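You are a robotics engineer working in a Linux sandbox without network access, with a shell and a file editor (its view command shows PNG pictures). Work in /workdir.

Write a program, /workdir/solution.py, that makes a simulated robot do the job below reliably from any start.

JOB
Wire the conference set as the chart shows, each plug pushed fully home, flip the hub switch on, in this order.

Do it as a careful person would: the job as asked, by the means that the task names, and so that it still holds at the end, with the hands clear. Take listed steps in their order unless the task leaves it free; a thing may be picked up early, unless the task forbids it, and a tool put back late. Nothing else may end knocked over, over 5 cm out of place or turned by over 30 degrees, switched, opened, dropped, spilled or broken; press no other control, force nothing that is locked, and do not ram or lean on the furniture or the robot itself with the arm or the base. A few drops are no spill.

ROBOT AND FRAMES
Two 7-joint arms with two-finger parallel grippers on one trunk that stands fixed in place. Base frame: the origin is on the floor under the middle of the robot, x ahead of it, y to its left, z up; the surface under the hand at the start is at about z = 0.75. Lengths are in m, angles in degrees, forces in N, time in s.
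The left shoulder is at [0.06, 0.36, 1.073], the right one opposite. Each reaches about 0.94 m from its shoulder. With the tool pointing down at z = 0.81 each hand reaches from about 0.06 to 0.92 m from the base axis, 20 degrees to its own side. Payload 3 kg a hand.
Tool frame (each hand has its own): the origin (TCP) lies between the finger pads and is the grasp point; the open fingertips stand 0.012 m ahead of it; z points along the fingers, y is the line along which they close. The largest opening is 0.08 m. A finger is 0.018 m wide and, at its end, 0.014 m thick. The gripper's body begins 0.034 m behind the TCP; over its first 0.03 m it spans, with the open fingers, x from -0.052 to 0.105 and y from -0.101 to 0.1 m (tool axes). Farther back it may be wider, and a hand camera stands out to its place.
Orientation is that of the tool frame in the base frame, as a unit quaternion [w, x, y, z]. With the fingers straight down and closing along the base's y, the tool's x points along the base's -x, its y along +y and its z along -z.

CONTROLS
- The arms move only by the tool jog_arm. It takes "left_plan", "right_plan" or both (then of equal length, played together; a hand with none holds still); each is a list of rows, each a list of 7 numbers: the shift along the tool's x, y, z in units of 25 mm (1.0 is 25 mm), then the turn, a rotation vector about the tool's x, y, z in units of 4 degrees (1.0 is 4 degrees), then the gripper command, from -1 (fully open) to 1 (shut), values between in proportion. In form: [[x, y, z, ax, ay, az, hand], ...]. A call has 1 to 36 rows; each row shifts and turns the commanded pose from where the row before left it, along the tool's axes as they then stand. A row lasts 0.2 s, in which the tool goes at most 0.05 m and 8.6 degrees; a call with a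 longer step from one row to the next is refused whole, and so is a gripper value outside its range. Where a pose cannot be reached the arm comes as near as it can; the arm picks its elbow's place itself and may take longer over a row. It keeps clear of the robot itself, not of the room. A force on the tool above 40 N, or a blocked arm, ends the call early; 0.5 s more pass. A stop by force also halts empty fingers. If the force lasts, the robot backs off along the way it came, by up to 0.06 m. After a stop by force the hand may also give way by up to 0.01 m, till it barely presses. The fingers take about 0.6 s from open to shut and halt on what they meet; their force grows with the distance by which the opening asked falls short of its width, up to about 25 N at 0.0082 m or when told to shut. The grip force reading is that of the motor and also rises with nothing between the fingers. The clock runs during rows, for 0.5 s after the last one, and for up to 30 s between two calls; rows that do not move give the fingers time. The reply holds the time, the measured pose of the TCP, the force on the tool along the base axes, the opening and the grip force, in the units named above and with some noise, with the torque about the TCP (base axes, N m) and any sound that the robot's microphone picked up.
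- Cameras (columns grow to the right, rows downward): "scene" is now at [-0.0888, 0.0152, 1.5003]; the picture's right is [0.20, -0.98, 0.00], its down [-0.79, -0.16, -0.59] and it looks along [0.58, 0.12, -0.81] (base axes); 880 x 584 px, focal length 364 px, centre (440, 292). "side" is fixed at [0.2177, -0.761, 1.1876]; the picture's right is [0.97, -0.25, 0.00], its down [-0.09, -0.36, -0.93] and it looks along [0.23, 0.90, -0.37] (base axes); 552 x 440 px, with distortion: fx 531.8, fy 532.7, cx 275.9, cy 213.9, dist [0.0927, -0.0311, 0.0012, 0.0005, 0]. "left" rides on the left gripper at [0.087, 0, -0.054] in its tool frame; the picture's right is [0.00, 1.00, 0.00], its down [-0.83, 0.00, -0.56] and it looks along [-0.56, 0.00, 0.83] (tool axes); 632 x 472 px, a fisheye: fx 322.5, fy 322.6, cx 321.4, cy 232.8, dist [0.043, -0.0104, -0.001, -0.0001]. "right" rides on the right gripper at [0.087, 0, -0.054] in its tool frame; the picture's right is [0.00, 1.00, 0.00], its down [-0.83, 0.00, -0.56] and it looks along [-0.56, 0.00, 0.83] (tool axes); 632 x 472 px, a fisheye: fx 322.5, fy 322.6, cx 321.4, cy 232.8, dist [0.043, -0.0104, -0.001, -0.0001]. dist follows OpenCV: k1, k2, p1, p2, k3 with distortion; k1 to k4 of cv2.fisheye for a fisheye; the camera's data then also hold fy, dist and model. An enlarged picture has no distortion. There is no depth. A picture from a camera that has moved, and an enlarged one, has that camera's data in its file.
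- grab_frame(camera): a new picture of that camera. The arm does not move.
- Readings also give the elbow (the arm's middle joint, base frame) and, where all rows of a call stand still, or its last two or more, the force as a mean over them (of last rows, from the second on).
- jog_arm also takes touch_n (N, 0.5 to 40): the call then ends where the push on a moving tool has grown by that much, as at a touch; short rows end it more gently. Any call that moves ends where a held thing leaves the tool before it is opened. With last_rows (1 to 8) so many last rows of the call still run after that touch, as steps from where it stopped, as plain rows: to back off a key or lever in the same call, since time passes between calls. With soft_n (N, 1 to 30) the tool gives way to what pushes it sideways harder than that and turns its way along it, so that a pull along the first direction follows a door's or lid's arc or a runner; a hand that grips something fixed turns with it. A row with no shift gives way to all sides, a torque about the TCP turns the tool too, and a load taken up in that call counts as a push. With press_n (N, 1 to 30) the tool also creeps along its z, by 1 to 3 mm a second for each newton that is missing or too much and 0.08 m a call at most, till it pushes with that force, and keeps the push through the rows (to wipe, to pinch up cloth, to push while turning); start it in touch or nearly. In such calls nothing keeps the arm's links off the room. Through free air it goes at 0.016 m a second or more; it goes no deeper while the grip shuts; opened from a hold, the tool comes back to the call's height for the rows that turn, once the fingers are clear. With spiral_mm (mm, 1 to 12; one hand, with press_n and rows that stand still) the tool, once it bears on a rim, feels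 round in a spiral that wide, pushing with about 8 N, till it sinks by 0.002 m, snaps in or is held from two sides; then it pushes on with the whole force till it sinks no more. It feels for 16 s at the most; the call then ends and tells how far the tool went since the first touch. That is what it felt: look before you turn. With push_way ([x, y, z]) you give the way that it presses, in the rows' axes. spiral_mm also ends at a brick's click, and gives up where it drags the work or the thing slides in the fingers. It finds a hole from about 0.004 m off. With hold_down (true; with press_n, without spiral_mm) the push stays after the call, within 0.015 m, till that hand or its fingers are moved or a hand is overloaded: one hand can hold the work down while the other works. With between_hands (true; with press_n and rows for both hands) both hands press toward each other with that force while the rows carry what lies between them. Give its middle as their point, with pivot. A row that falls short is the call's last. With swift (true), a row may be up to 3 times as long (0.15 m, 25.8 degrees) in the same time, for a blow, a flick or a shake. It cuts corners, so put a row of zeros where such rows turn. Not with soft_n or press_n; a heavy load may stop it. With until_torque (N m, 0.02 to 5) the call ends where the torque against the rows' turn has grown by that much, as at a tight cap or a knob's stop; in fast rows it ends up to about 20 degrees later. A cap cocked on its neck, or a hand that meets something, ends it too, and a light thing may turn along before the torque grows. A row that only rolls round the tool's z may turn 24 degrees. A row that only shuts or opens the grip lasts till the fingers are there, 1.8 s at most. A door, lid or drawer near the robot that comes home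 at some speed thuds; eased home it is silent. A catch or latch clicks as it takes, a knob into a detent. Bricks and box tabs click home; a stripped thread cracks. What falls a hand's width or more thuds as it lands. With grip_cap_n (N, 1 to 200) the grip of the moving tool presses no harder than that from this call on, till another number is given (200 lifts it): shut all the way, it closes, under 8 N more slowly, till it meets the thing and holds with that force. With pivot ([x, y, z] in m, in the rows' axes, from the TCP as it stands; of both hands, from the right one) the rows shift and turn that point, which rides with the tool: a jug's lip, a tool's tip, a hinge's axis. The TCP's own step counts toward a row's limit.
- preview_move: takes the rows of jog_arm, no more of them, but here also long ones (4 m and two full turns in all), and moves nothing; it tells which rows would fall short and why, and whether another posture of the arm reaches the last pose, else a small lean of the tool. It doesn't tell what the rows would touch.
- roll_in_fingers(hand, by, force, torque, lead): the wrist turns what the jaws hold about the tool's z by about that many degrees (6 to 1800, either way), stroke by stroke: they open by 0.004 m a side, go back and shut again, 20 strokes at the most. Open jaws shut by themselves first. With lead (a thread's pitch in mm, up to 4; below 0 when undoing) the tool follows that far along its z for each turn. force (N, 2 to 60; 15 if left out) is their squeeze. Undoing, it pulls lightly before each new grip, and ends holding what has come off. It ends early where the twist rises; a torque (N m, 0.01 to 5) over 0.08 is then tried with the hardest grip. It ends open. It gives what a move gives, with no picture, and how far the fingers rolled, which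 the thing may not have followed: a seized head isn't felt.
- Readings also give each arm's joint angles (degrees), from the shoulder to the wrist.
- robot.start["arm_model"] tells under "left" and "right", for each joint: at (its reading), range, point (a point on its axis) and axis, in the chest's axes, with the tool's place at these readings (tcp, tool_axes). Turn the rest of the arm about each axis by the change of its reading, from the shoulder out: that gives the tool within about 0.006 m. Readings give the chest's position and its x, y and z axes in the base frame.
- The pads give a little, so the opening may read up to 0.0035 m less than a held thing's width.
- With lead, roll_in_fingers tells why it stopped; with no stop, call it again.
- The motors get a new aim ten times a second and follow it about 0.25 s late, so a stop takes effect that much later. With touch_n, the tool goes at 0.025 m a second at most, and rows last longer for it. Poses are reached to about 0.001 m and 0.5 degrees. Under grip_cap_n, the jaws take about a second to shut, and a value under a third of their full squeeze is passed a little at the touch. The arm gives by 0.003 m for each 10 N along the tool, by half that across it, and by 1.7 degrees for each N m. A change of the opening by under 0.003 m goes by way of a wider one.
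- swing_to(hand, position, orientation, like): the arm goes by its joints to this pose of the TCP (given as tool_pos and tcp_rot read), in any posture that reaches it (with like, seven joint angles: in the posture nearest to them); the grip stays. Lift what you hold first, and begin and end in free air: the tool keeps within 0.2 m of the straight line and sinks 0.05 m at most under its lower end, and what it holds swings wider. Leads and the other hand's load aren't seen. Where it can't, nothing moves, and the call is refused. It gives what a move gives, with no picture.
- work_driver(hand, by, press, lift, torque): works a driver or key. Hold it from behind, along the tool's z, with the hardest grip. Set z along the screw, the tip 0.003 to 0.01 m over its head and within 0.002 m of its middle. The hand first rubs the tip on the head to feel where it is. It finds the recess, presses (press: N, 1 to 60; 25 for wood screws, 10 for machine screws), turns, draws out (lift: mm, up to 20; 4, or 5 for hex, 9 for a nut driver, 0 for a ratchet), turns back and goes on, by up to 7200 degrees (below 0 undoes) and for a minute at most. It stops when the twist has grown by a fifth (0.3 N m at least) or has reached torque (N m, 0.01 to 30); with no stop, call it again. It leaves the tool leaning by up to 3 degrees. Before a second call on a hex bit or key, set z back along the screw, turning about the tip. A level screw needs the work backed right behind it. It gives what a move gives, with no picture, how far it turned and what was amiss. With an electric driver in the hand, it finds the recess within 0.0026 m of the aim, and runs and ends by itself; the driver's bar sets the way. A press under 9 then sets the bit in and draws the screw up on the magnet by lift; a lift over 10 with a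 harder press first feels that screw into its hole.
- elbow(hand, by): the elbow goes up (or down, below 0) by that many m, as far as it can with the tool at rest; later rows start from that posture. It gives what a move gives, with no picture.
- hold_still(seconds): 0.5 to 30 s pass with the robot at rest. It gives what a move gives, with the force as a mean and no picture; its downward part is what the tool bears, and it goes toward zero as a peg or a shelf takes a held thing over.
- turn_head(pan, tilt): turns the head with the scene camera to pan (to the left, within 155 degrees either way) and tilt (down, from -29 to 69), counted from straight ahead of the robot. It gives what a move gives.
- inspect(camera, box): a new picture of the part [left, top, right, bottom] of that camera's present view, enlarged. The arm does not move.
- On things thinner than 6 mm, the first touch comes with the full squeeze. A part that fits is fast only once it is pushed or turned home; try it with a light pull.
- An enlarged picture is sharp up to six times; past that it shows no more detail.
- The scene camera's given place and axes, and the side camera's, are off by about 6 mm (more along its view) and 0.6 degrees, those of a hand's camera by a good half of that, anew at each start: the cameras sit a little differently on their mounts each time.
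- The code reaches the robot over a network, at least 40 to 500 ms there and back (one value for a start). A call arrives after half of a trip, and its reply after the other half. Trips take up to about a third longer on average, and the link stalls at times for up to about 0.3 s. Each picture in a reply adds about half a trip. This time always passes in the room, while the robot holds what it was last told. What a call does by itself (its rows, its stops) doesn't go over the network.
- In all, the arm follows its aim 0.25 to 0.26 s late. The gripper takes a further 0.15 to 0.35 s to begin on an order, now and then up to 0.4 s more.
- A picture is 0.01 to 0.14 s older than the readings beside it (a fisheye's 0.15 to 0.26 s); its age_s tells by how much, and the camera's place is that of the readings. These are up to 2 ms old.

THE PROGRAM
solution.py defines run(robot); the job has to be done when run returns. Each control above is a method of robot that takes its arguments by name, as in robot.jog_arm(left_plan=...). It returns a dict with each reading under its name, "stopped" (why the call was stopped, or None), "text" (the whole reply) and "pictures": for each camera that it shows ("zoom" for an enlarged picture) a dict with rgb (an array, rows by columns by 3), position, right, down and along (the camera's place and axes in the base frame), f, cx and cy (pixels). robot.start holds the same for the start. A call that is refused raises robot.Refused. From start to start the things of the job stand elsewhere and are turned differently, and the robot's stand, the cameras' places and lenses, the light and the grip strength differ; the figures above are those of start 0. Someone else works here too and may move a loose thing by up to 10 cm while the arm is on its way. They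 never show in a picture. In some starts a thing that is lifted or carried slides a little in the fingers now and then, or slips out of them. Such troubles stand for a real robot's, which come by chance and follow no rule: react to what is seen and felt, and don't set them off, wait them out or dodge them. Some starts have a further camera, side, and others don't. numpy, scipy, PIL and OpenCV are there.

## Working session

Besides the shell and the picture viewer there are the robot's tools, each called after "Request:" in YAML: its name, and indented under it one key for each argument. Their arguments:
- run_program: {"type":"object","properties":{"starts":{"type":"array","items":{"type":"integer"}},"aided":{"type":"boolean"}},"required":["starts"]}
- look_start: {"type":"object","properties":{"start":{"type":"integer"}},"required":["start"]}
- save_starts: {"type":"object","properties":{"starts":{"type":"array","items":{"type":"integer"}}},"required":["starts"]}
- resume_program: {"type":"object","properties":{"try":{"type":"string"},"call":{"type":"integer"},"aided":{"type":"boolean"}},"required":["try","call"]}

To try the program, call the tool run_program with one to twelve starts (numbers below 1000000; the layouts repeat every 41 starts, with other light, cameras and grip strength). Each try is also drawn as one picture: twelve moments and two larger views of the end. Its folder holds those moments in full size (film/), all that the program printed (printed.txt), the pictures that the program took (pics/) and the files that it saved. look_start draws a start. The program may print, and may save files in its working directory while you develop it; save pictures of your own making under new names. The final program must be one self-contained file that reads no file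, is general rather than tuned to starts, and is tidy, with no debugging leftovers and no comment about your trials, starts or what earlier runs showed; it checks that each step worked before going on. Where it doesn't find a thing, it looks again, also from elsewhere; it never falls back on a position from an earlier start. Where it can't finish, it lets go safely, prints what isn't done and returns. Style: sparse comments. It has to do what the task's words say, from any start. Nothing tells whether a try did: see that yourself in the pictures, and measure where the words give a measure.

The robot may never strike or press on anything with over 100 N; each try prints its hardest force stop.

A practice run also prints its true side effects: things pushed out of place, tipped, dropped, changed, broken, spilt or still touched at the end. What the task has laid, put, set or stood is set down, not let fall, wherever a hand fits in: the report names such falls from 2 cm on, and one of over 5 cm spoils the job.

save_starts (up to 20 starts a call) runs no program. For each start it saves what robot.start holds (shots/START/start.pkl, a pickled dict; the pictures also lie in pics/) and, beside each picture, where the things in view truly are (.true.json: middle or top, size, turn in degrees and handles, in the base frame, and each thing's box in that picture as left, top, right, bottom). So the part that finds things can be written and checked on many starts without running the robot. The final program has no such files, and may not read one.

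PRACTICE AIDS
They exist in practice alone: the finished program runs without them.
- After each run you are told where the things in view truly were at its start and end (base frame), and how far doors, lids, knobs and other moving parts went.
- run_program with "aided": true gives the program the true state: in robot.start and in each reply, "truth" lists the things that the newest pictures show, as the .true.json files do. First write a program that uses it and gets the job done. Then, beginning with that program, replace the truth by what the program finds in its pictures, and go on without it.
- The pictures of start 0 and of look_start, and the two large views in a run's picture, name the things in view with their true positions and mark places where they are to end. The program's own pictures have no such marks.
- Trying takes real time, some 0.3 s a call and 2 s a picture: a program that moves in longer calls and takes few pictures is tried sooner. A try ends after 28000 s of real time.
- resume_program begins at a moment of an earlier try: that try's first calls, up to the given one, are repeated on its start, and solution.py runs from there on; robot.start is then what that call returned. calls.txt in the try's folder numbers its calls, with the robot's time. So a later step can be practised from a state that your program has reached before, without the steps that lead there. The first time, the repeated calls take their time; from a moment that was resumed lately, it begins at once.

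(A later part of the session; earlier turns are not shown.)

View /workdir/v/a.png

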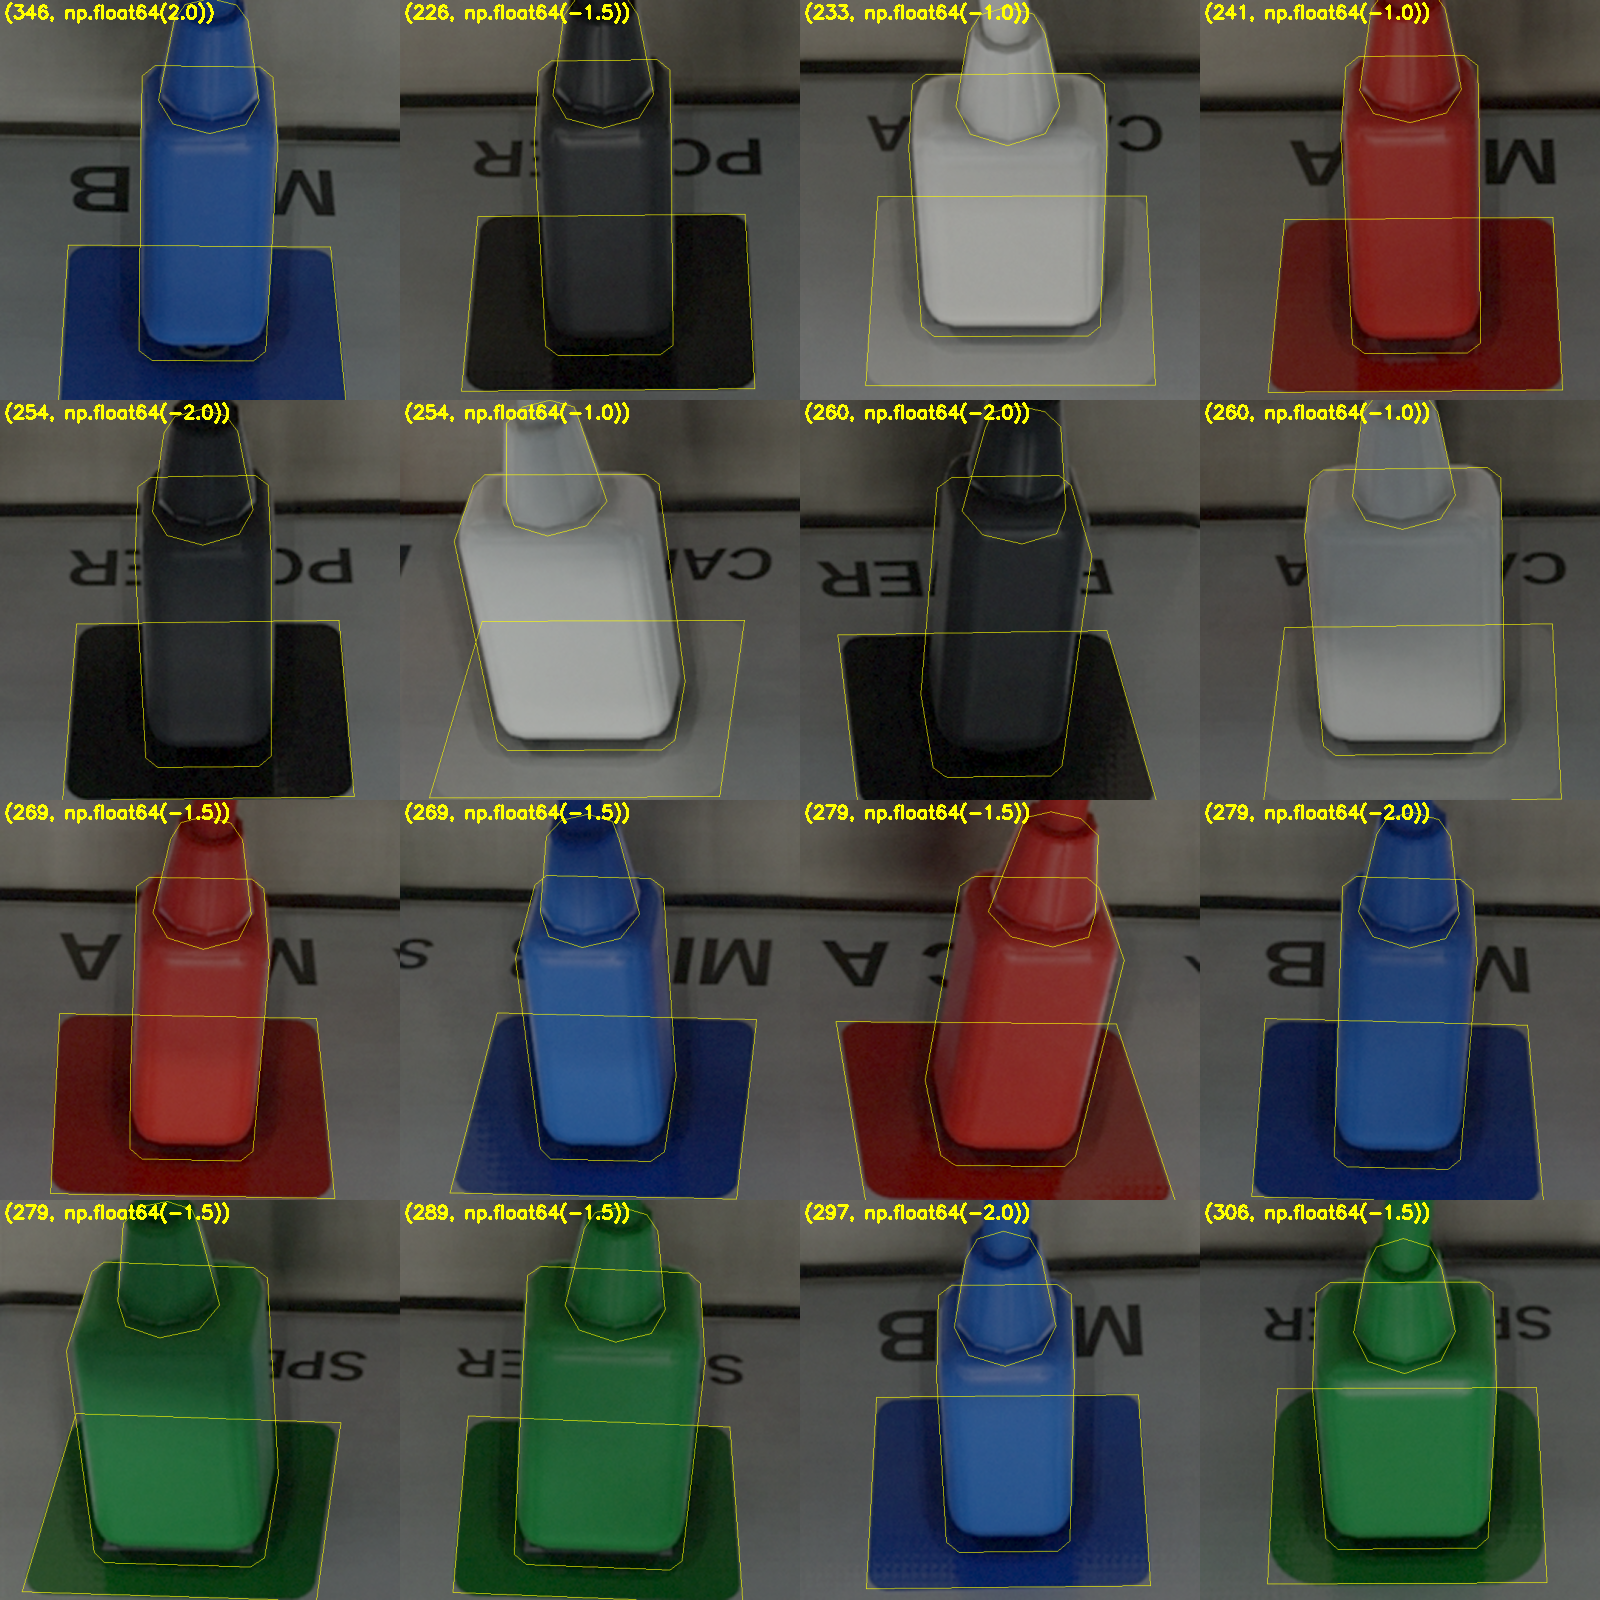

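```bash
cd /workdir && ls && wc -l src/*.py
```

```text
M3.pkl
ba.py
build.sh
dev.py
ed.py
grid.py
hold.py
ik.py
ik2.py
mkres.py
mont.py
ortho.py
pics
reg.py
runs
shots
solution.py
src
start0
t1.py
t10.py
t2.py
t3.py
t4.py
t5.py
t6.py
t7.py
t8.py
t9.py
tr.sh
v
   143 src/10_base.py
    43 src/20_mount.py
   103 src/30_socket.py
    41 src/35_block.py
   115 src/40_plug.py
    68 src/45_joints.py
   117 src/50_arm.py
   154 src/60_bench.py
    52 src/65_trace.py
   231 src/70_plan.py
   129 src/72_tow.py
    13 src/75_switch.py
   426 src/80_job.py
    59 src/base0.py
    25 src/e1.py
    29 src/e2.py
    66 src/e3.py
    95 src/e4.py
    50 src/e5.py
    68 src/rec.py
     1 src/x1.py
    17 src/x2.py
     7 src/x3.py
    28 src/x4.py
    26 src/x5.py
  2106 total
```

```bash
cd /workdir && cat src/10_base.py src/20_mount.py src/30_socket.py
```

```text
"""Wires the conference set lead by lead, checks every plug, then switches the hub on."""
from collections import Counter, namedtuple
from copy import copy
from itertools import product

import cv2
import numpy as np
from scipy import ndimage
from scipy.optimize import least_squares
from scipy.sparse import coo_matrix
from scipy.sparse.csgraph import dijkstra
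from scipy.spatial.transform import Rotation

MM = 0.001
TABLE = 0.75
UP = np.array([0.0, 0.0, 1.0])
SOCKET_HEIGHT = 32 * MM
HUB_PITCH = 38 * MM

# Sizes in mm. The chart gives each lead the sockets of its own colour; slot counts leftward from the hub's middle.
Kind = namedtuple("Kind", "slot width height pin hole")
KINDS = {
    "black": Kind(2, 12, 12, 9, (3.3,)),
    "white": Kind(1, 17, 10, 9, (6.6, 2.9)),
    "red": Kind(0, 12, 12, 14, (2.3,)),
    "blue": Kind(-1, 12, 12, 14, (2.3,)),
    "green": Kind(-2, 16, 13, 13, (6.5, 4.7)),
}
HALF_BODY = 14 * MM
PLUG_RADIUS = 36 * MM
LEAD_LENGTH = 0.51

# A plug (middle of its body), a socket (middle of its mouth) or the power block (middle of its top).
Sighting = namedtuple("Sighting", "point yaw score")


def heading(yaw):
    return np.array([np.cos(np.radians(yaw)), np.sin(np.radians(yaw)), 0.0])


def bearing(way):
    return np.degrees(np.arctan2(way[1], way[0]))


def wrap(angle):
    return (angle + 180) % 360 - 180


def frame(yaw, pitch=0.0, roll=0.0):
    """Axes ahead, left and up of a thing; pitch raises its nose."""
    return Rotation.from_euler("ZYX", [yaw, -pitch, roll], degrees=True).as_matrix()


def tool_axes(yaw=0.0, pitch=0.0):
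    """Fingers down with the camera behind them; pitch leans the fingers ahead."""
    return frame(yaw, pitch) @ np.diag([-1.0, 1.0, -1.0])


def at_height(point, z):
    return np.array([point[0], point[1], z])


def box_corners(xs, ys, zs):
    return np.array([(x, y, z) for x in xs for y in ys for z in zs], float)


class View:
    """A picture with the place and the axes (right, down, along) of its camera."""

    def __init__(self, picture, position=None, axes=None):
        self.picture = picture
        self.rgb = picture["rgb"].astype(np.float32)
        self.position = np.asarray(picture["position"] if position is None else position, float)
        self.axes = np.column_stack([picture[k] for k in ("right", "down", "along")]) if axes is None else axes
        self.focal = np.array([picture["f"], picture.get("fy", picture["f"])])
        self.centre = np.array([picture["cx"], picture["cy"]]) - 0.5
        self.clear = np.pad(np.ones(np.array(self.rgb.shape[:2]) - 2, np.float32), 1)

    def project(self, points):
        return self.to_pixels((np.asarray(points) - self.position) @ self.axes)

    def to_pixels(self, local):
        if self.picture.get("model") == "fisheye":
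            radius = np.linalg.norm(local[..., :2], axis=-1, keepdims=True) + 1e-12
            angle = np.arctan2(radius, local[..., 2:])
            bent = angle * (1 + sum(k * angle ** (2 * i + 2) for i, k in enumerate(self.picture["dist"])))
            return self.centre + self.focal * local[..., :2] * bent / radius
        return self.centre + self.focal * local[..., :2] / np.maximum(local[..., 2:], 1e-3)

    def at_pixels(self, pixels, image=None):
        grid = np.clip(pixels, -1e4, 1e4).astype(np.float32)
        return cv2.remap(self.rgb if image is None else image, grid[..., 0], grid[..., 1], cv2.INTER_LINEAR,
                         borderMode=cv2.BORDER_REPLICATE)

    def sample(self, points, cell):
        """Colours at a grid of points that lie `cell` apart."""
        reach = np.linalg.norm(points.reshape(-1, 3).mean(0) - self.position)
        blur = 0.4 * cell * self.focal[0] / reach
        return self.at_pixels(self.project(points), cv2.GaussianBlur(self.rgb, (0, 0), blur) if blur > 0.5 else None)

    def shows(self, points):
        pixels = np.clip(self.project(points), 0, np.array(self.clear.shape[::-1]) - 1).round().astype(int)
        return self.clear[pixels[..., 1], pixels[..., 0]] > 0

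    def hide(self, corners):
        outline = cv2.convexHull(np.clip(self.project(corners), -1e4, 1e4).astype(np.int32))
        cv2.fillConvexPoly(self.clear, outline, 0)

    def slide_to(self, point, z):
        """The point at height z that is seen in the same direction."""
        ray = point - self.position
        return self.position + ray * (z - self.position[2]) / ray[..., 2:]


def tones(rgb):
    """Log brightness and two colour axes, which shade leaves nearly alone."""
    total = rgb.sum(-1) + 24
    return np.stack([np.log(total), 2.5 * (rgb[..., 0] - rgb[..., 1]) / total,
                     1.5 * (2 * rgb[..., 2] - rgb[..., 0] - rgb[..., 1]) / total], -1).astype(np.float32)


def strongest(response, offsets):
    """Place and height of the peak in each row."""
    rows = np.arange(len(response))
    best = np.clip(response.argmax(1), 1, len(offsets) - 2)
    low, mid, high = (response[rows, best + k] for k in (-1, 0, 1))
    shift = np.clip(0.5 * (high - low) / np.maximum(2 * mid - low - high, 1e-6), -1, 1)
    return offsets[best] + shift * (offsets[1] - offsets[0]), mid


def slopes(view, image, pixels, normals, span):
    """Slope of the image along each normal, within span pixels of its point."""
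    offsets = np.arange(-span - 1, span + 1.01, 0.5)
    tangents = normals[:, ::-1] * [1, -1]
    lines = pixels[:, None] + offsets[:, None] * normals[:, None]
    values = np.mean([view.at_pixels(lines + k * tangents[:, None], image) for k in (-2, -1, 0, 1, 2)], axis=0)
    return 2 * ndimage.gaussian_filter1d(values, 2.0, axis=1, order=1, mode="nearest"), offsets


def pixel_normals(start, end):
    along = end - start
    return along[:, ::-1] * [1, -1] / (np.linalg.norm(along, axis=1, keepdims=True) + 1e-9)


MOUNT_PLACE = np.array([0.0866, 0.0, -0.0537])
MOUNT_AXES = np.array([[0.0, -0.827, -0.5622], [1.0, 0.0, 0.0], [0.0, -0.5622, 0.827]])
# Edges of a black finger pad, in mm in the tool frame, y from its gripping face.
PAD_EDGES = np.array([
    [(7, 1.0, 10.6), (7, 8.5, 10.8)],
    [(8.8, 9.12, 7.0), (8.8, 9.06, -4.8)],
    [(7.5, 7.9, -5.7), (-7.8, 7.95, -5.6)],
    [(-8.8, 7.0, -5.6), (-8.8, 0.9, -5.4)],
]) * MM


def fit_mount(picture, opening):
    """Place and axes of a hand camera in its tool frame, from where it sees the finger pads."""
    view = View(picture)
    grey = np.log(view.rgb.mean(2) + 12)
    steps = np.linspace(0, 1, 10)[:, None, None]
    points = (PAD_EDGES[:, 0] + steps * (PAD_EDGES[:, 1] - PAD_EDGES[:, 0])).reshape(-1, 3) + [0, opening / 2, 0]
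    along = np.tile(PAD_EDGES[:, 1] - PAD_EDGES[:, 0], (len(steps), 1)) * 0.01
    points, along = np.vstack([points, points * [1, -1, 1]]), np.vstack([along, along * [-1, 1, -1]])

    def mount(x):
        return MOUNT_PLACE + MOUNT_AXES @ x[:3] * 3 * MM, MOUNT_AXES @ Rotation.from_rotvec(x[3:] * 0.004).as_matrix()

    def seen(x, where):
        place, axes = mount(x)
        return view.to_pixels((where - place) @ axes)

    normals = pixel_normals(seen(np.zeros(6), points), seen(np.zeros(6), points + along))
    span = np.arange(-10, 10.1, 0.6) * MM
    shifts = np.stack(np.meshgrid(span, span, np.arange(-18, 18.1, 1.5) * MM), -1).reshape(-1, 3)
    pixels = seen(np.zeros(6), points - (shifts @ MOUNT_AXES.T)[:, None])
    gap = 0.006 * view.focal[0]
    smooth = cv2.GaussianBlur(grey, (0, 0), gap / 2)
    contrast = view.at_pixels(pixels + gap * normals, smooth) - view.at_pixels(pixels - gap * normals, smooth)
    x = np.r_[shifts[np.tanh(2 * contrast).mean(1).argmax()] / (3 * MM), 0, 0, 0]
    for reach in (8, 4, 3):
        pixels = seen(x, points)
        found = pixels + strongest(*slopes(view, view.rgb.mean(2), pixels, normals, reach))[0][:, None] * normals
        fit = least_squares(lambda v: np.r_[((seen(v, points) - found) * normals).sum(1), 1.5 * v], x, loss="soft_l1")
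        x = fit.x
    return mount(x) if np.mean(np.abs(fit.fun[:-6]) < 1.2) > 0.8 else None



def box_distance(a, b, half_a, half_b, radius):
    da, db = np.abs(a) - half_a + radius, np.abs(b) - half_b + radius
    return np.hypot(np.maximum(da, 0), np.maximum(db, 0)) + np.minimum(np.maximum(da, db), 0) - radius


def face_parts(colour, a, b, soft):
    """Shares of plate, rim and hole at a (sideways) and b (upward), in mm from a socket's middle."""
    size = KINDS[colour].hole
    hole = np.hypot(a, b) - size[0] if len(size) == 1 else box_distance(a, b, *size, 0)
    plate = box_distance(a, b + 1, 13.5, 11.5, 4 if colour == "green" else 2)
    return [0.5 - 0.5 * np.tanh(d / soft) for d in (plate, hole - 0.65, hole)]


def face_template(colour, cell):
    paint = {"black": (30, 30, 28), "white": (122, 122, 116), "red": (125, 25, 22), "blue": (25, 52, 125),
             "green": (25, 88, 38)}[colour]
    a, b = np.meshgrid(np.arange(-18, 18.01, cell), np.arange(15, -15.01, -cell))
    image = np.full(a.shape + (3,), 100.0)
    for share, rgb in zip(face_parts(colour, a, b, cell), (paint, (95, 95, 95), (25, 24, 22))):
        image += share[..., None] * (np.array(rgb) - image)
    return tones(image)


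def scan_sockets(view, colour, point, yaws, half_width, half_height, cell=0.75):
    """Likely sockets of this colour around a point at socket height, best first."""
    template = face_template(colour, cell)
    a, b = np.meshgrid(np.arange(-half_width / MM - 18, half_width / MM + 18, cell),
                       np.arange(half_height / MM + 15, -half_height / MM - 15, -cell))
    rows, columns = (n // 2 for n in template.shape[:2])
    energy = ((template - template.mean((0, 1))) ** 2).sum()
    found = []
    for yaw in yaws:
        grid = point + (a[..., None] * heading(yaw + 90) + b[..., None] * UP) * MM
        image = tones(view.sample(grid, cell * MM))
        gain = cv2.matchTemplate(image, template, cv2.TM_CCOEFF) / energy
        score = cv2.matchTemplate(image, template, cv2.TM_CCOEFF_NORMED) * np.clip(gain / 0.4, 0, 1)
        for i, j in zip(*np.nonzero((score > 0.45) & (score == ndimage.maximum_filter(score, 15)))):
            if view.shows(grid[i + rows, j + columns]):
                found.append(Sighting(view.slide_to(grid[i + rows, j + columns], point[2]), yaw, float(score[i, j])))
    return distinct(found, 20 * MM)


def distinct(things, gap):
    kept = []
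    for thing in sorted(things, key=lambda t: -t.score):
        if all(np.linalg.norm(thing.point[:2] - other.point[:2]) > gap for other in kept):
            kept.append(thing)
    return kept


def fit_socket(view, colour, guess):
    """Refines a socket's place and heading; the score is the share of the picture that the model explains."""
    a, b = np.meshgrid(np.arange(-17, 17.01, 0.4), np.arange(-15.5, 14, 0.4))
    soft = max(0.35, 1.5 * np.linalg.norm(guess.point - view.position) / view.focal[0] / MM)
    point, yaw = guess.point, guess.yaw
    for blur in (1.2, 0.3):
        grid = point + (a[..., None] * heading(yaw + 90) + b[..., None] * UP) * MM
        seen = ndimage.minimum_filter(view.shows(grid), 1 + 2 * int(blur / 0.3))
        if seen.mean() < 0.3:
            return guess._replace(score=0.0)
        colours = cv2.GaussianBlur(view.sample(grid, 0.4 * MM), (0, 0), blur / 0.4)[seen].astype(float)
        rays, level = grid[seen] - view.position, np.stack([np.ones_like(a), a, b], -1)[seen]

        def misfit(x):
            middle, way = point + [x[0] * MM, x[1] * MM, 0], heading(yaw + x[2])
            hits = (view.position - middle + rays * ((middle - view.position) @ way / (rays @ way))[:, None]) / MM
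            parts = face_parts(colour, hits @ np.cross(UP, way), hits[:, 2], np.hypot(soft, 1.2 * blur))
            basis = np.column_stack([level, *parts, parts[0] * level[:, 1], parts[0] * level[:, 2]])
            return (colours - basis @ np.linalg.solve(basis.T @ basis + 1e-3 * np.eye(8), basis.T @ colours)).ravel()

        fit = least_squares(misfit, np.zeros(3), method="lm", x_scale=[1, 1, 3], max_nfev=40, ftol=1e-4)
        point, yaw = point + [fit.x[0] * MM, fit.x[1] * MM, 0], yaw + fit.x[2]
    plain = colours - level @ np.linalg.lstsq(level, colours, rcond=None)[0]
    return Sighting(point, yaw, 1 - (fit.fun ** 2).sum() / ((plain ** 2).sum() + 1e-6))


def foot_heading(view, socket):
    """Heading of a device from the dark line where its front meets the table."""
    a, b = np.arange(-26, 26.1, 0.5), np.arange(-37, -26, 0.2)
    way = heading(socket.yaw)
    grid = socket.point + (a[:, None, None] * np.cross(UP, way) + b[:, None] * UP) * MM
    grey = ndimage.gaussian_filter(tones(view.sample(grid, 0.2 * MM))[..., 0], (1.5, 2), order=(0, 1), mode="nearest")
    heights, strength = strongest(-grey, b)
    tilts, levels = (g.reshape(-1, 1) for g in np.meshgrid(np.arange(-0.1, 0.1, 0.004), b))
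    near = (np.abs(heights - levels - tilts * a) < 0.25) & (strength > 0.02)
    near = near[near.sum(1).argmax()]
    if near.sum() < 45:
        return socket.yaw
    line = np.polyfit(a[near], heights[near], 1)
    right, left = (view.slide_to(socket.point + (s * np.cross(UP, way) + np.polyval(line, s) * UP) * MM,
                                 socket.point[2] - SOCKET_HEIGHT) for s in (-26, 26))
    return np.degrees(np.arctan2(right[0] - left[0], left[1] - right[1]))


def find_socket(view, colour, guess, half_width=15 * MM, half_height=12 * MM):
    for rough in scan_sockets(view, colour, guess.point, guess.yaw + np.array([-12, 0, 12]), half_width, half_height)[:2]:
        socket = fit_socket(view, colour, rough)
        if rough.score > 0.6 and socket.score > 0.8:
            return socket._replace(yaw=foot_heading(view, socket))
    return None
```

```bash
cd /workdir && cat src/35_block.py src/40_plug.py src/45_joints.py src/50_arm.py
```

```text
BLOCK_SIZE = np.array([88, 76, 56]) * MM
BLOCK_SLOT = 0.39


def level_grid(middle, yaw, half_length, half_width, cell):
    """Points of a level patch; rows run along the heading, columns to its left."""
    a, b = np.meshgrid(*(np.arange(-int(h / cell), int(h / cell) + 1) * cell for h in (half_length, half_width)),
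                       indexing="ij")
    return middle + a[..., None] * heading(yaw) + b[..., None] * heading(yaw + 90)


def block_template(cell):
    """The power block's top: a light label with a title, the voltage and small print."""
    a, b, _ = np.moveaxis(level_grid(np.zeros(3), 0, 0.040, 0.034, cell), -1, 0) / MM
    patches = [(0, 0, 30, 27.5, 0.35), (20.5, 0, 2.2, 22, -0.35), (5.5, 12, 4, 11, -0.3), (-15.5, 1.5, 8.5, 21.5, -0.1)]
    return sum(tone * (0.5 - 0.5 * np.tanh(box_distance(a - at_a, b - at_b, half_a, half_b, 0) * MM / cell))
               for at_a, at_b, half_a, half_b, tone in patches).astype(np.float32)


def edges(grey, blur):
    return np.tanh(np.stack([ndimage.gaussian_filter(grey, blur, order=o, mode="nearest") for o in ((1, 0), (0, 1))],
                            -1) * blur * 10)


def find_block(view, middle, reach, yaws):
    """Middle of the power block's top, its heading and how well it matches."""
    best = Sighting(middle, 0.0, -1.0)
    for cell in (2 * MM, 0.5 * MM):
        template, best = edges(block_template(cell), 2 * MM / cell), best._replace(score=-1.0)
        rows, columns = (n // 2 for n in template.shape[:2])
        for yaw in yaws:
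            grid = level_grid(middle, yaw, reach + 0.04, reach + 0.034, cell)
            image = edges(tones(view.sample(grid, 3 * MM))[..., 0], 2 * MM / cell)
            gain = cv2.matchTemplate(image, template, cv2.TM_CCOEFF) / (template.var() * template.size)
            score = cv2.matchTemplate(image, template, cv2.TM_CCOEFF_NORMED) * np.clip(gain / 0.4, 0, 1)
            i, j = np.unravel_index(score.argmax(), score.shape)
            if score[i, j] > best.score:
                best = Sighting(grid[i + rows, j + columns], yaw, float(score[i, j]))
        middle, reach, yaws = best.point, 5 * MM, best.yaw + np.arange(-5, 5.1, 0.5)
    return best


def disc(width, cell):
    return cv2.getStructuringElement(cv2.MORPH_ELLIPSE, (int(width / cell) | 1,) * 2)


def ramp(value, low, high):
    return np.clip((value - low) / (high - low), 0, 1).astype(np.float32)


def lead_shares(view, grid, cell):
    """How much each point of a level grid looks like a part of each lead."""
    rgb = view.sample(grid, cell)
    shown = view.shows(grid)
    light, red, blue = np.moveaxis(tones(rgb * 100 / np.median(rgb[shown if shown.any() else ~shown] + 1, axis=0)), -1, 0)
    grey = ramp(np.hypot(red, blue), 0.45, 0.25) * shown
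    pale = (light + 1.5 * blue * grey).astype(np.float32)
    thin, wide = disc(7 * MM, cell), disc(30 * MM, cell)
    floor = cv2.morphologyEx(cv2.morphologyEx(pale, cv2.MORPH_CLOSE, thin), cv2.MORPH_OPEN, wide)
    usual = cv2.medianBlur(np.clip((pale - 4) * 80, 0, 255).astype(np.uint8), int(0.06 / cell) | 1) / 80 + 4
    floor = np.maximum(floor, usual - 0.05)
    ceiling = cv2.morphologyEx(cv2.morphologyEx(light, cv2.MORPH_OPEN, thin), cv2.MORPH_CLOSE, wide)
    fringe = cv2.dilate(ramp(blue, 0.35, 0.6), disc(6 * MM, cell))
    return {"black": ramp(ceiling - light, 0.4, 0.8) * grey, "white": ramp(pale - floor, 0.12, 0.4) * grey * (1 - fringe),
            "red": ramp(red, 0.3, 0.8) * shown, "blue": ramp(blue, 0.35, 0.8) * shown,
            "green": ramp(-red - np.maximum(blue, 0), 0.25, 0.6) * shown}


def plug_parts(colour):
    """Corners of a plug's body, its boot and the start of its cable; x is ahead, from the body's middle."""
    half = np.array([HALF_BODY / MM, KINDS[colour].width / 2, KINDS[colour].height / 2])
    body = np.vstack([box_corners(*[(-h, h) for h in half - 1.2 * (1 - axis)]) for axis in np.eye(3)])
    rings = [[(x, r * np.cos(t), r * np.sin(t)) for t in np.arange(8) * np.pi / 4]
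             for x, r in ((-14, 4.5), (-23, 3.2), (-23, 2.1), (-33, 2.1))]
    return [body * MM, np.vstack(rings[:2]) * MM, np.vstack(rings[2:]) * MM]


def silhouette(view, parts, point, yaw, cell):
    """What a level plug covers, in this view, of the level grid around its middle."""
    half = int(PLUG_RADIUS / cell)
    image = np.zeros((6 * half + 3,) * 2, np.float32)
    for part in parts:
        cells = (view.slide_to(point + part @ frame(yaw).T, point[2]) - point)[:, 1::-1] / cell + half
        cv2.fillConvexPoly(image, cv2.convexHull(np.round(48 * cells + 16).astype(np.int32)), 1, shift=4)
    return cv2.resize(image, (2 * half + 1,) * 2, interpolation=cv2.INTER_AREA)


def plug_template(view, colour, point, yaw, cell):
    """Weights that reward a plug's outline, as this view sees it, and nothing like it close around."""
    inside = silhouette(view, plug_parts(colour), point, yaw, cell)
    around = cv2.dilate(inside, disc(7 * MM, cell)) - inside
    return inside / inside.sum() - around / around.sum()


def match_plugs(view, colour, grid, cell, share):
    """Plugs of this colour on a level grid, best first."""
    body = cv2.GaussianBlur(share, (0, 0), 5 * MM / cell)
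    peaks = np.argwhere((body > 0.35) & (body == ndimage.maximum_filter(body, int(0.016 / cell))))
    play = int(0.012 / cell)
    margin = int(PLUG_RADIUS / cell) + play
    padded = np.pad(share, margin)
    found = []
    for i, j in sorted(peaks, key=lambda p: -body[tuple(p)])[:12]:
        patch = padded[i:i + 2 * margin + 1, j:j + 2 * margin + 1]

        def match(yaw):
            score = cv2.matchTemplate(patch, plug_template(view, colour, grid[i, j], yaw, cell), cv2.TM_CCORR)
            shift = np.array(np.unravel_index(score.argmax(), score.shape)) - play
            return Sighting(grid[i, j] + np.r_[shift, 0] * cell, wrap(yaw), float(score.max()))

        rough = max(map(match, range(-180, 180, 12)), key=lambda s: s.score)
        found.append(max(map(match, range(rough.yaw - 8, rough.yaw + 9)), key=lambda s: s.score))
    return distinct(found, 18 * MM)


def likeness(rgb, colour):
    """Rises where a picture passes from its surroundings onto a plug of this colour."""
    light, red, blue = np.moveaxis(tones(rgb), -1, 0)
    return {"black": -0.3 * light, "white": 2 * light, "red": red, "blue": blue, "green": -red}[colour]


def match_outline(view, colour, guess, reach, cell, turns, shapes, rear=-np.inf):
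    """Place, heading and number of the shape whose outline fits best; what lies behind `rear` doesn't count."""
    near = level_grid(np.zeros(3), 0, PLUG_RADIUS, PLUG_RADIUS, cell)
    grid = level_grid(guess.point, 0, reach + PLUG_RADIUS, reach + PLUG_RADIUS, cell)
    image = edges(likeness(view.sample(grid, cell), colour), 1.0) * view.shows(grid)[..., None]
    found = []
    for yaw, (number, parts) in product(guess.yaw + np.array(turns), enumerate(shapes)):
        template = edges(0.1 * silhouette(view, parts, guess.point, yaw, cell), 1.0)
        template[near @ heading(yaw) < rear] = 0
        score = cv2.matchTemplate(image, template, cv2.TM_CCORR) / np.abs(template).sum()
        i, j = np.unravel_index(score.argmax(), score.shape)
        found.append((Sighting(grid[i + len(near) // 2, j + len(near) // 2], wrap(yaw), score[i, j]), number))
    return max(found, key=lambda match: match[0].score)


def fit_plug(view, colour, guess, reach):
    """Refines a level plug's place and heading by its outline and scores it by its colour."""
    shapes = [plug_parts(colour)[:2]]
    plug, _ = match_outline(view, colour, guess, reach, 0.7 * MM, range(-16, 17, 4), shapes)
    # The shaded back of a white plug can't be told from the table.
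    plug, _ = match_outline(view, colour, plug, 7 * MM, 0.3 * MM, np.arange(-3, 3.1, 0.5), shapes,
                            -9 * MM if colour == "white" else -np.inf)
    share = lead_shares(view, level_grid(plug.point, 0, PLUG_RADIUS, PLUG_RADIUS, MM), MM)[colour]
    return plug._replace(score=float((share * plug_template(view, colour, plug.point, plug.yaw, MM)).sum()))


def fit_seated_plug(view, colour, guess):
    """A plug in its socket, and how far its body stands off the socket's plate."""
    gaps = np.arange(-2, 10, 0.5) * MM
    plate = box_corners([HALF_BODY / MM], (-13.5, 13.5), (-12.5, 10.5)) * MM
    shapes = [plug_parts(colour)[:2] + [plate + [gap, 0, 0]] for gap in gaps]
    plug, _ = match_outline(view, colour, guess, 0.025, 0.7 * MM, range(-16, 17, 4), shapes[::4])
    plug, number = match_outline(view, colour, plug, 3 * MM, 0.35 * MM, range(-3, 4), shapes)
    return plug, gaps[number]


EASY = 0.25


class Linkage:
    """An arm's joints, to foresee how it will move between poses."""

    def __init__(self, model, chest):
        self.chest = np.array(chest)
        self.at, self.range, self.points, self.axes, self.tcp, self.tool = (
            np.array(model[key], float) for key in ("at", "range", "point", "axis", "tcp", "tool_axes"))

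    def pose(self, joints):
        """The tool's place and axes, its Jacobian and a point of each joint."""
        turn, shift, points, axes = np.eye(3), self.chest, [], []
        turns = Rotation.from_rotvec(self.axes * np.radians(joints - self.at)[:, None]).as_matrix()
        for point, axis, own in zip(self.points, self.axes, turns):
            points.append(turn @ point + shift)
            axes.append(turn @ axis)
            turn, shift = turn @ own, shift + turn @ (point - own @ point)
        place = turn @ self.tcp + shift
        return place, turn @ self.tool.T, np.hstack([np.cross(axes, place - points), axes]).T, np.array(points)

    def solve(self, joints, place, axes, rounds):
        for _ in range(rounds):
            now, now_axes, jacobian, _ = self.pose(joints)
            error = np.r_[place - now, Rotation.from_matrix(axes @ now_axes.T).as_rotvec()]
            step = np.degrees(jacobian.T @ np.linalg.solve(jacobian @ jacobian.T + 1e-4 * np.eye(6), error))
            joints = joints + step / max(1, np.abs(step).max() / 15)
        return joints

    def ease(self, joints, path, wall):
        """The least margin, along a path, to singular postures, joint limits and the side wall; 1 is ample."""
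        least = 1.0
        for place, axes in between(path, 0.03):
            joints = self.solve(joints, place, axes, 2)
            now, _, jacobian, points = self.pose(joints)
            least = min(least, np.linalg.svd(jacobian, compute_uv=False)[-1] / 0.1,
                        (joints - self.range[:, 0]).min() / 12, (self.range[:, 1] - joints).min() / 12,
                        (wall - 0.1 - points[3:5, 1].max()) / 0.04, 1 - np.linalg.norm(now - place) / 0.01)
            if least < 0:
                break
        return least

    def easiest_posture(self, path, wall):
        """Strain and joint angles of the best posture in which to begin a path."""
        place, axes = path[0]
        outward, yaw = bearing(place - self.points[0]), bearing(-axes[:, 0])
        options = []
        for swivel, twist in product((0, -30, 30, -60, 60), (0, -100, 100)):
            seed = np.array([swivel - outward, 20 + abs(swivel) / 3, -swivel, 130, twist, abs(twist) / 3, 0])
            seed[6] = wrap(yaw - outward - twist + 45) - 45
            joints = self.solve(seed, place, axes, 20)
            ease = self.ease(joints, path, wall)
            strain = 5 * max(0.7 - ease, 0) + np.abs(joints[[2, 4]]).sum() / 120
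            options.append((strain if ease > EASY else np.inf, joints))
        return min(options, key=lambda option: option[0])


def between(path, step):
    """Poses along a path, no more than a step or 7.5 degrees apart; the first is left out."""
    for (start, start_axes), (end, end_axes) in zip(path, path[1:]):
        turn = Rotation.from_matrix(start_axes.T @ end_axes).as_rotvec()
        count = int(max(1, np.ceil(np.linalg.norm(end - start) / step), np.ceil(np.linalg.norm(turn) / 0.13)))
        for share in np.arange(1, count + 1) / count:
            yield start + share * (end - start), start_axes @ Rotation.from_rotvec(share * turn).as_matrix()


class Arm:
    """One arm with its gripper and camera; keeps track of the commanded pose."""

    def __init__(self, robot, side):
        self.robot, self.side = robot, side
        self.sign = 1 if side == "left" else -1
        self.reply = robot.start
        self.aim, self.aim_axes = self.position, self.axes
        self.width = self.opening
        self.mount = MOUNT_PLACE, MOUNT_AXES
        self.linkage = Linkage(robot.start["arm_model"][side], robot.start["chest position"])
        self.table, self.felt_table = TABLE, False
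        self.snapped = False

    @property
    def position(self):
        return np.array(self.reply[self.side + "_tool_pos"])

    @property
    def axes(self):
        return Rotation.from_quat(np.roll(self.reply[self.side + "_tcp_rot"], -1)).as_matrix()

    @property
    def force(self):
        return np.array(self.reply[self.side + "_wrist_force"])

    @property
    def opening(self):
        return self.reply[self.side + "_opening"]

    @property
    def joints(self):
        return np.array(self.reply[self.side + "_joint angles"])

    def follow(self, path, width=None, step=0.04, still=0, **options):
        """Goes through the poses (place, axes); tells whether it got to the end."""
        if width is not None:
            self.width = width
        grip = float(np.clip(1 - self.width / 0.04, -1, 1))
        rows = []
        for place, axes in between([(self.aim, self.aim_axes)] + path, step):
            turn = Rotation.from_matrix(self.aim_axes.T @ axes).as_rotvec(degrees=True)
            rows.append([*(self.aim_axes.T @ (place - self.aim) / 0.025).tolist(), *(turn / 4).tolist(), grip])
            self.aim, self.aim_axes = place, axes
        rows += [[0, 0, 0, 0, 0, 0, grip]] * still
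        for first in range(0, len(rows), 36):
            self.reply = self.robot.jog_arm(**{self.side + "_plan": rows[first:first + 36]}, **options)
            self.snapped |= "snap" in self.reply["text"]
            if self.reply["stopped"]:
                break
        if self.reply["stopped"] or "out of reach" in self.reply["text"]:
            self.aim, self.aim_axes = self.position, self.axes
        return not self.reply["stopped"]

    def swing(self, place, axes, posture, splits=2):
        """Goes to a pose by the joints; a way that is refused is taken in halves."""
        turn = Rotation.from_matrix([self.aim_axes, axes])
        try:
            self.reply = self.robot.swing_to(hand=self.side, position=place.tolist(), like=posture.tolist(),
                                             orientation=np.roll(turn[1].as_quat(), 1).tolist())
        except self.robot.Refused:
            if not splits:
                return self.go(place, axes)
            return (self.swing((self.aim + place) / 2, turn.mean().as_matrix(), (self.joints + posture) / 2, splits - 1)
                    and self.swing(place, axes, posture, splits - 1))
        self.aim, self.aim_axes = (self.position, self.axes) if self.reply["stopped"] else (place, axes)
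        return not self.reply["stopped"]

    def go(self, place, axes=None, **options):
        return self.follow([(np.asarray(place, float), self.aim_axes if axes is None else axes)], **options)

    def shift(self, by, **options):
        return self.go(self.aim + by, **options)

    def set_width(self, width):
        self.follow([], width=width, still=1)

    def settle(self, place, free):
        """Trims the measured place toward the wanted one; an error along `free` doesn't count."""
        for _ in range(2):
            error = place - self.position
            error -= free * (error @ free)
            if np.linalg.norm(error) > MM:
                self.shift(0.7 * error)

    def view_of(self, picture):
        axes = View(picture).axes @ MOUNT_AXES.T
        view = View(picture, self.position + axes @ self.mount[0], axes @ self.mount[1])
        inner = self.opening / 2 / MM
        parts = [box_corners((-10, 10), (inner - 1, inner + 15), (-7, 11)),
                 np.vstack([box_corners((-10, 10), (inner + 7, inner + 16), [-6]),
                            box_corners((-11.5, 11.5), (inner + 14, inner + 27), (-21, -36))])]
        for part in parts + [p * [1, -1, 1] for p in parts] + [box_corners((-80, 20), (-100, 100), (-33, -50))]:
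            view.hide(self.position + part @ axes.T * MM)
        return view

    def look(self, point=None, radius=None):
        if point is None:
            return self.view_of(self.robot.grab_frame(camera=self.side)["pictures"][self.side])
        whole = View(self.robot.start["pictures"][self.side], self.position + self.axes @ self.mount[0],
                     self.axes @ self.mount[1])
        half = whole.focal[0] * np.arctan(radius / np.linalg.norm(point - whole.position))
        return self.view_of(zoom(self.robot, self.side, whole, whole.project(point) + [[-half], [half]]))

    def calibrate(self):
        mount = fit_mount(self.look(self.position, self.opening / 2 + 0.022).picture, self.opening)
        self.mount = mount or self.mount
        return mount is not None


def zoom(robot, camera, whole, pixels):
    size = np.array(whole.rgb.shape[1::-1])
    low = np.clip(pixels.min(0), 0, size - 30)
    high = np.clip(pixels.max(0), low + 30, size)
    return robot.inspect(camera=camera, box=[int(v) for v in (*low, *high)])["pictures"]["zoom"]
```

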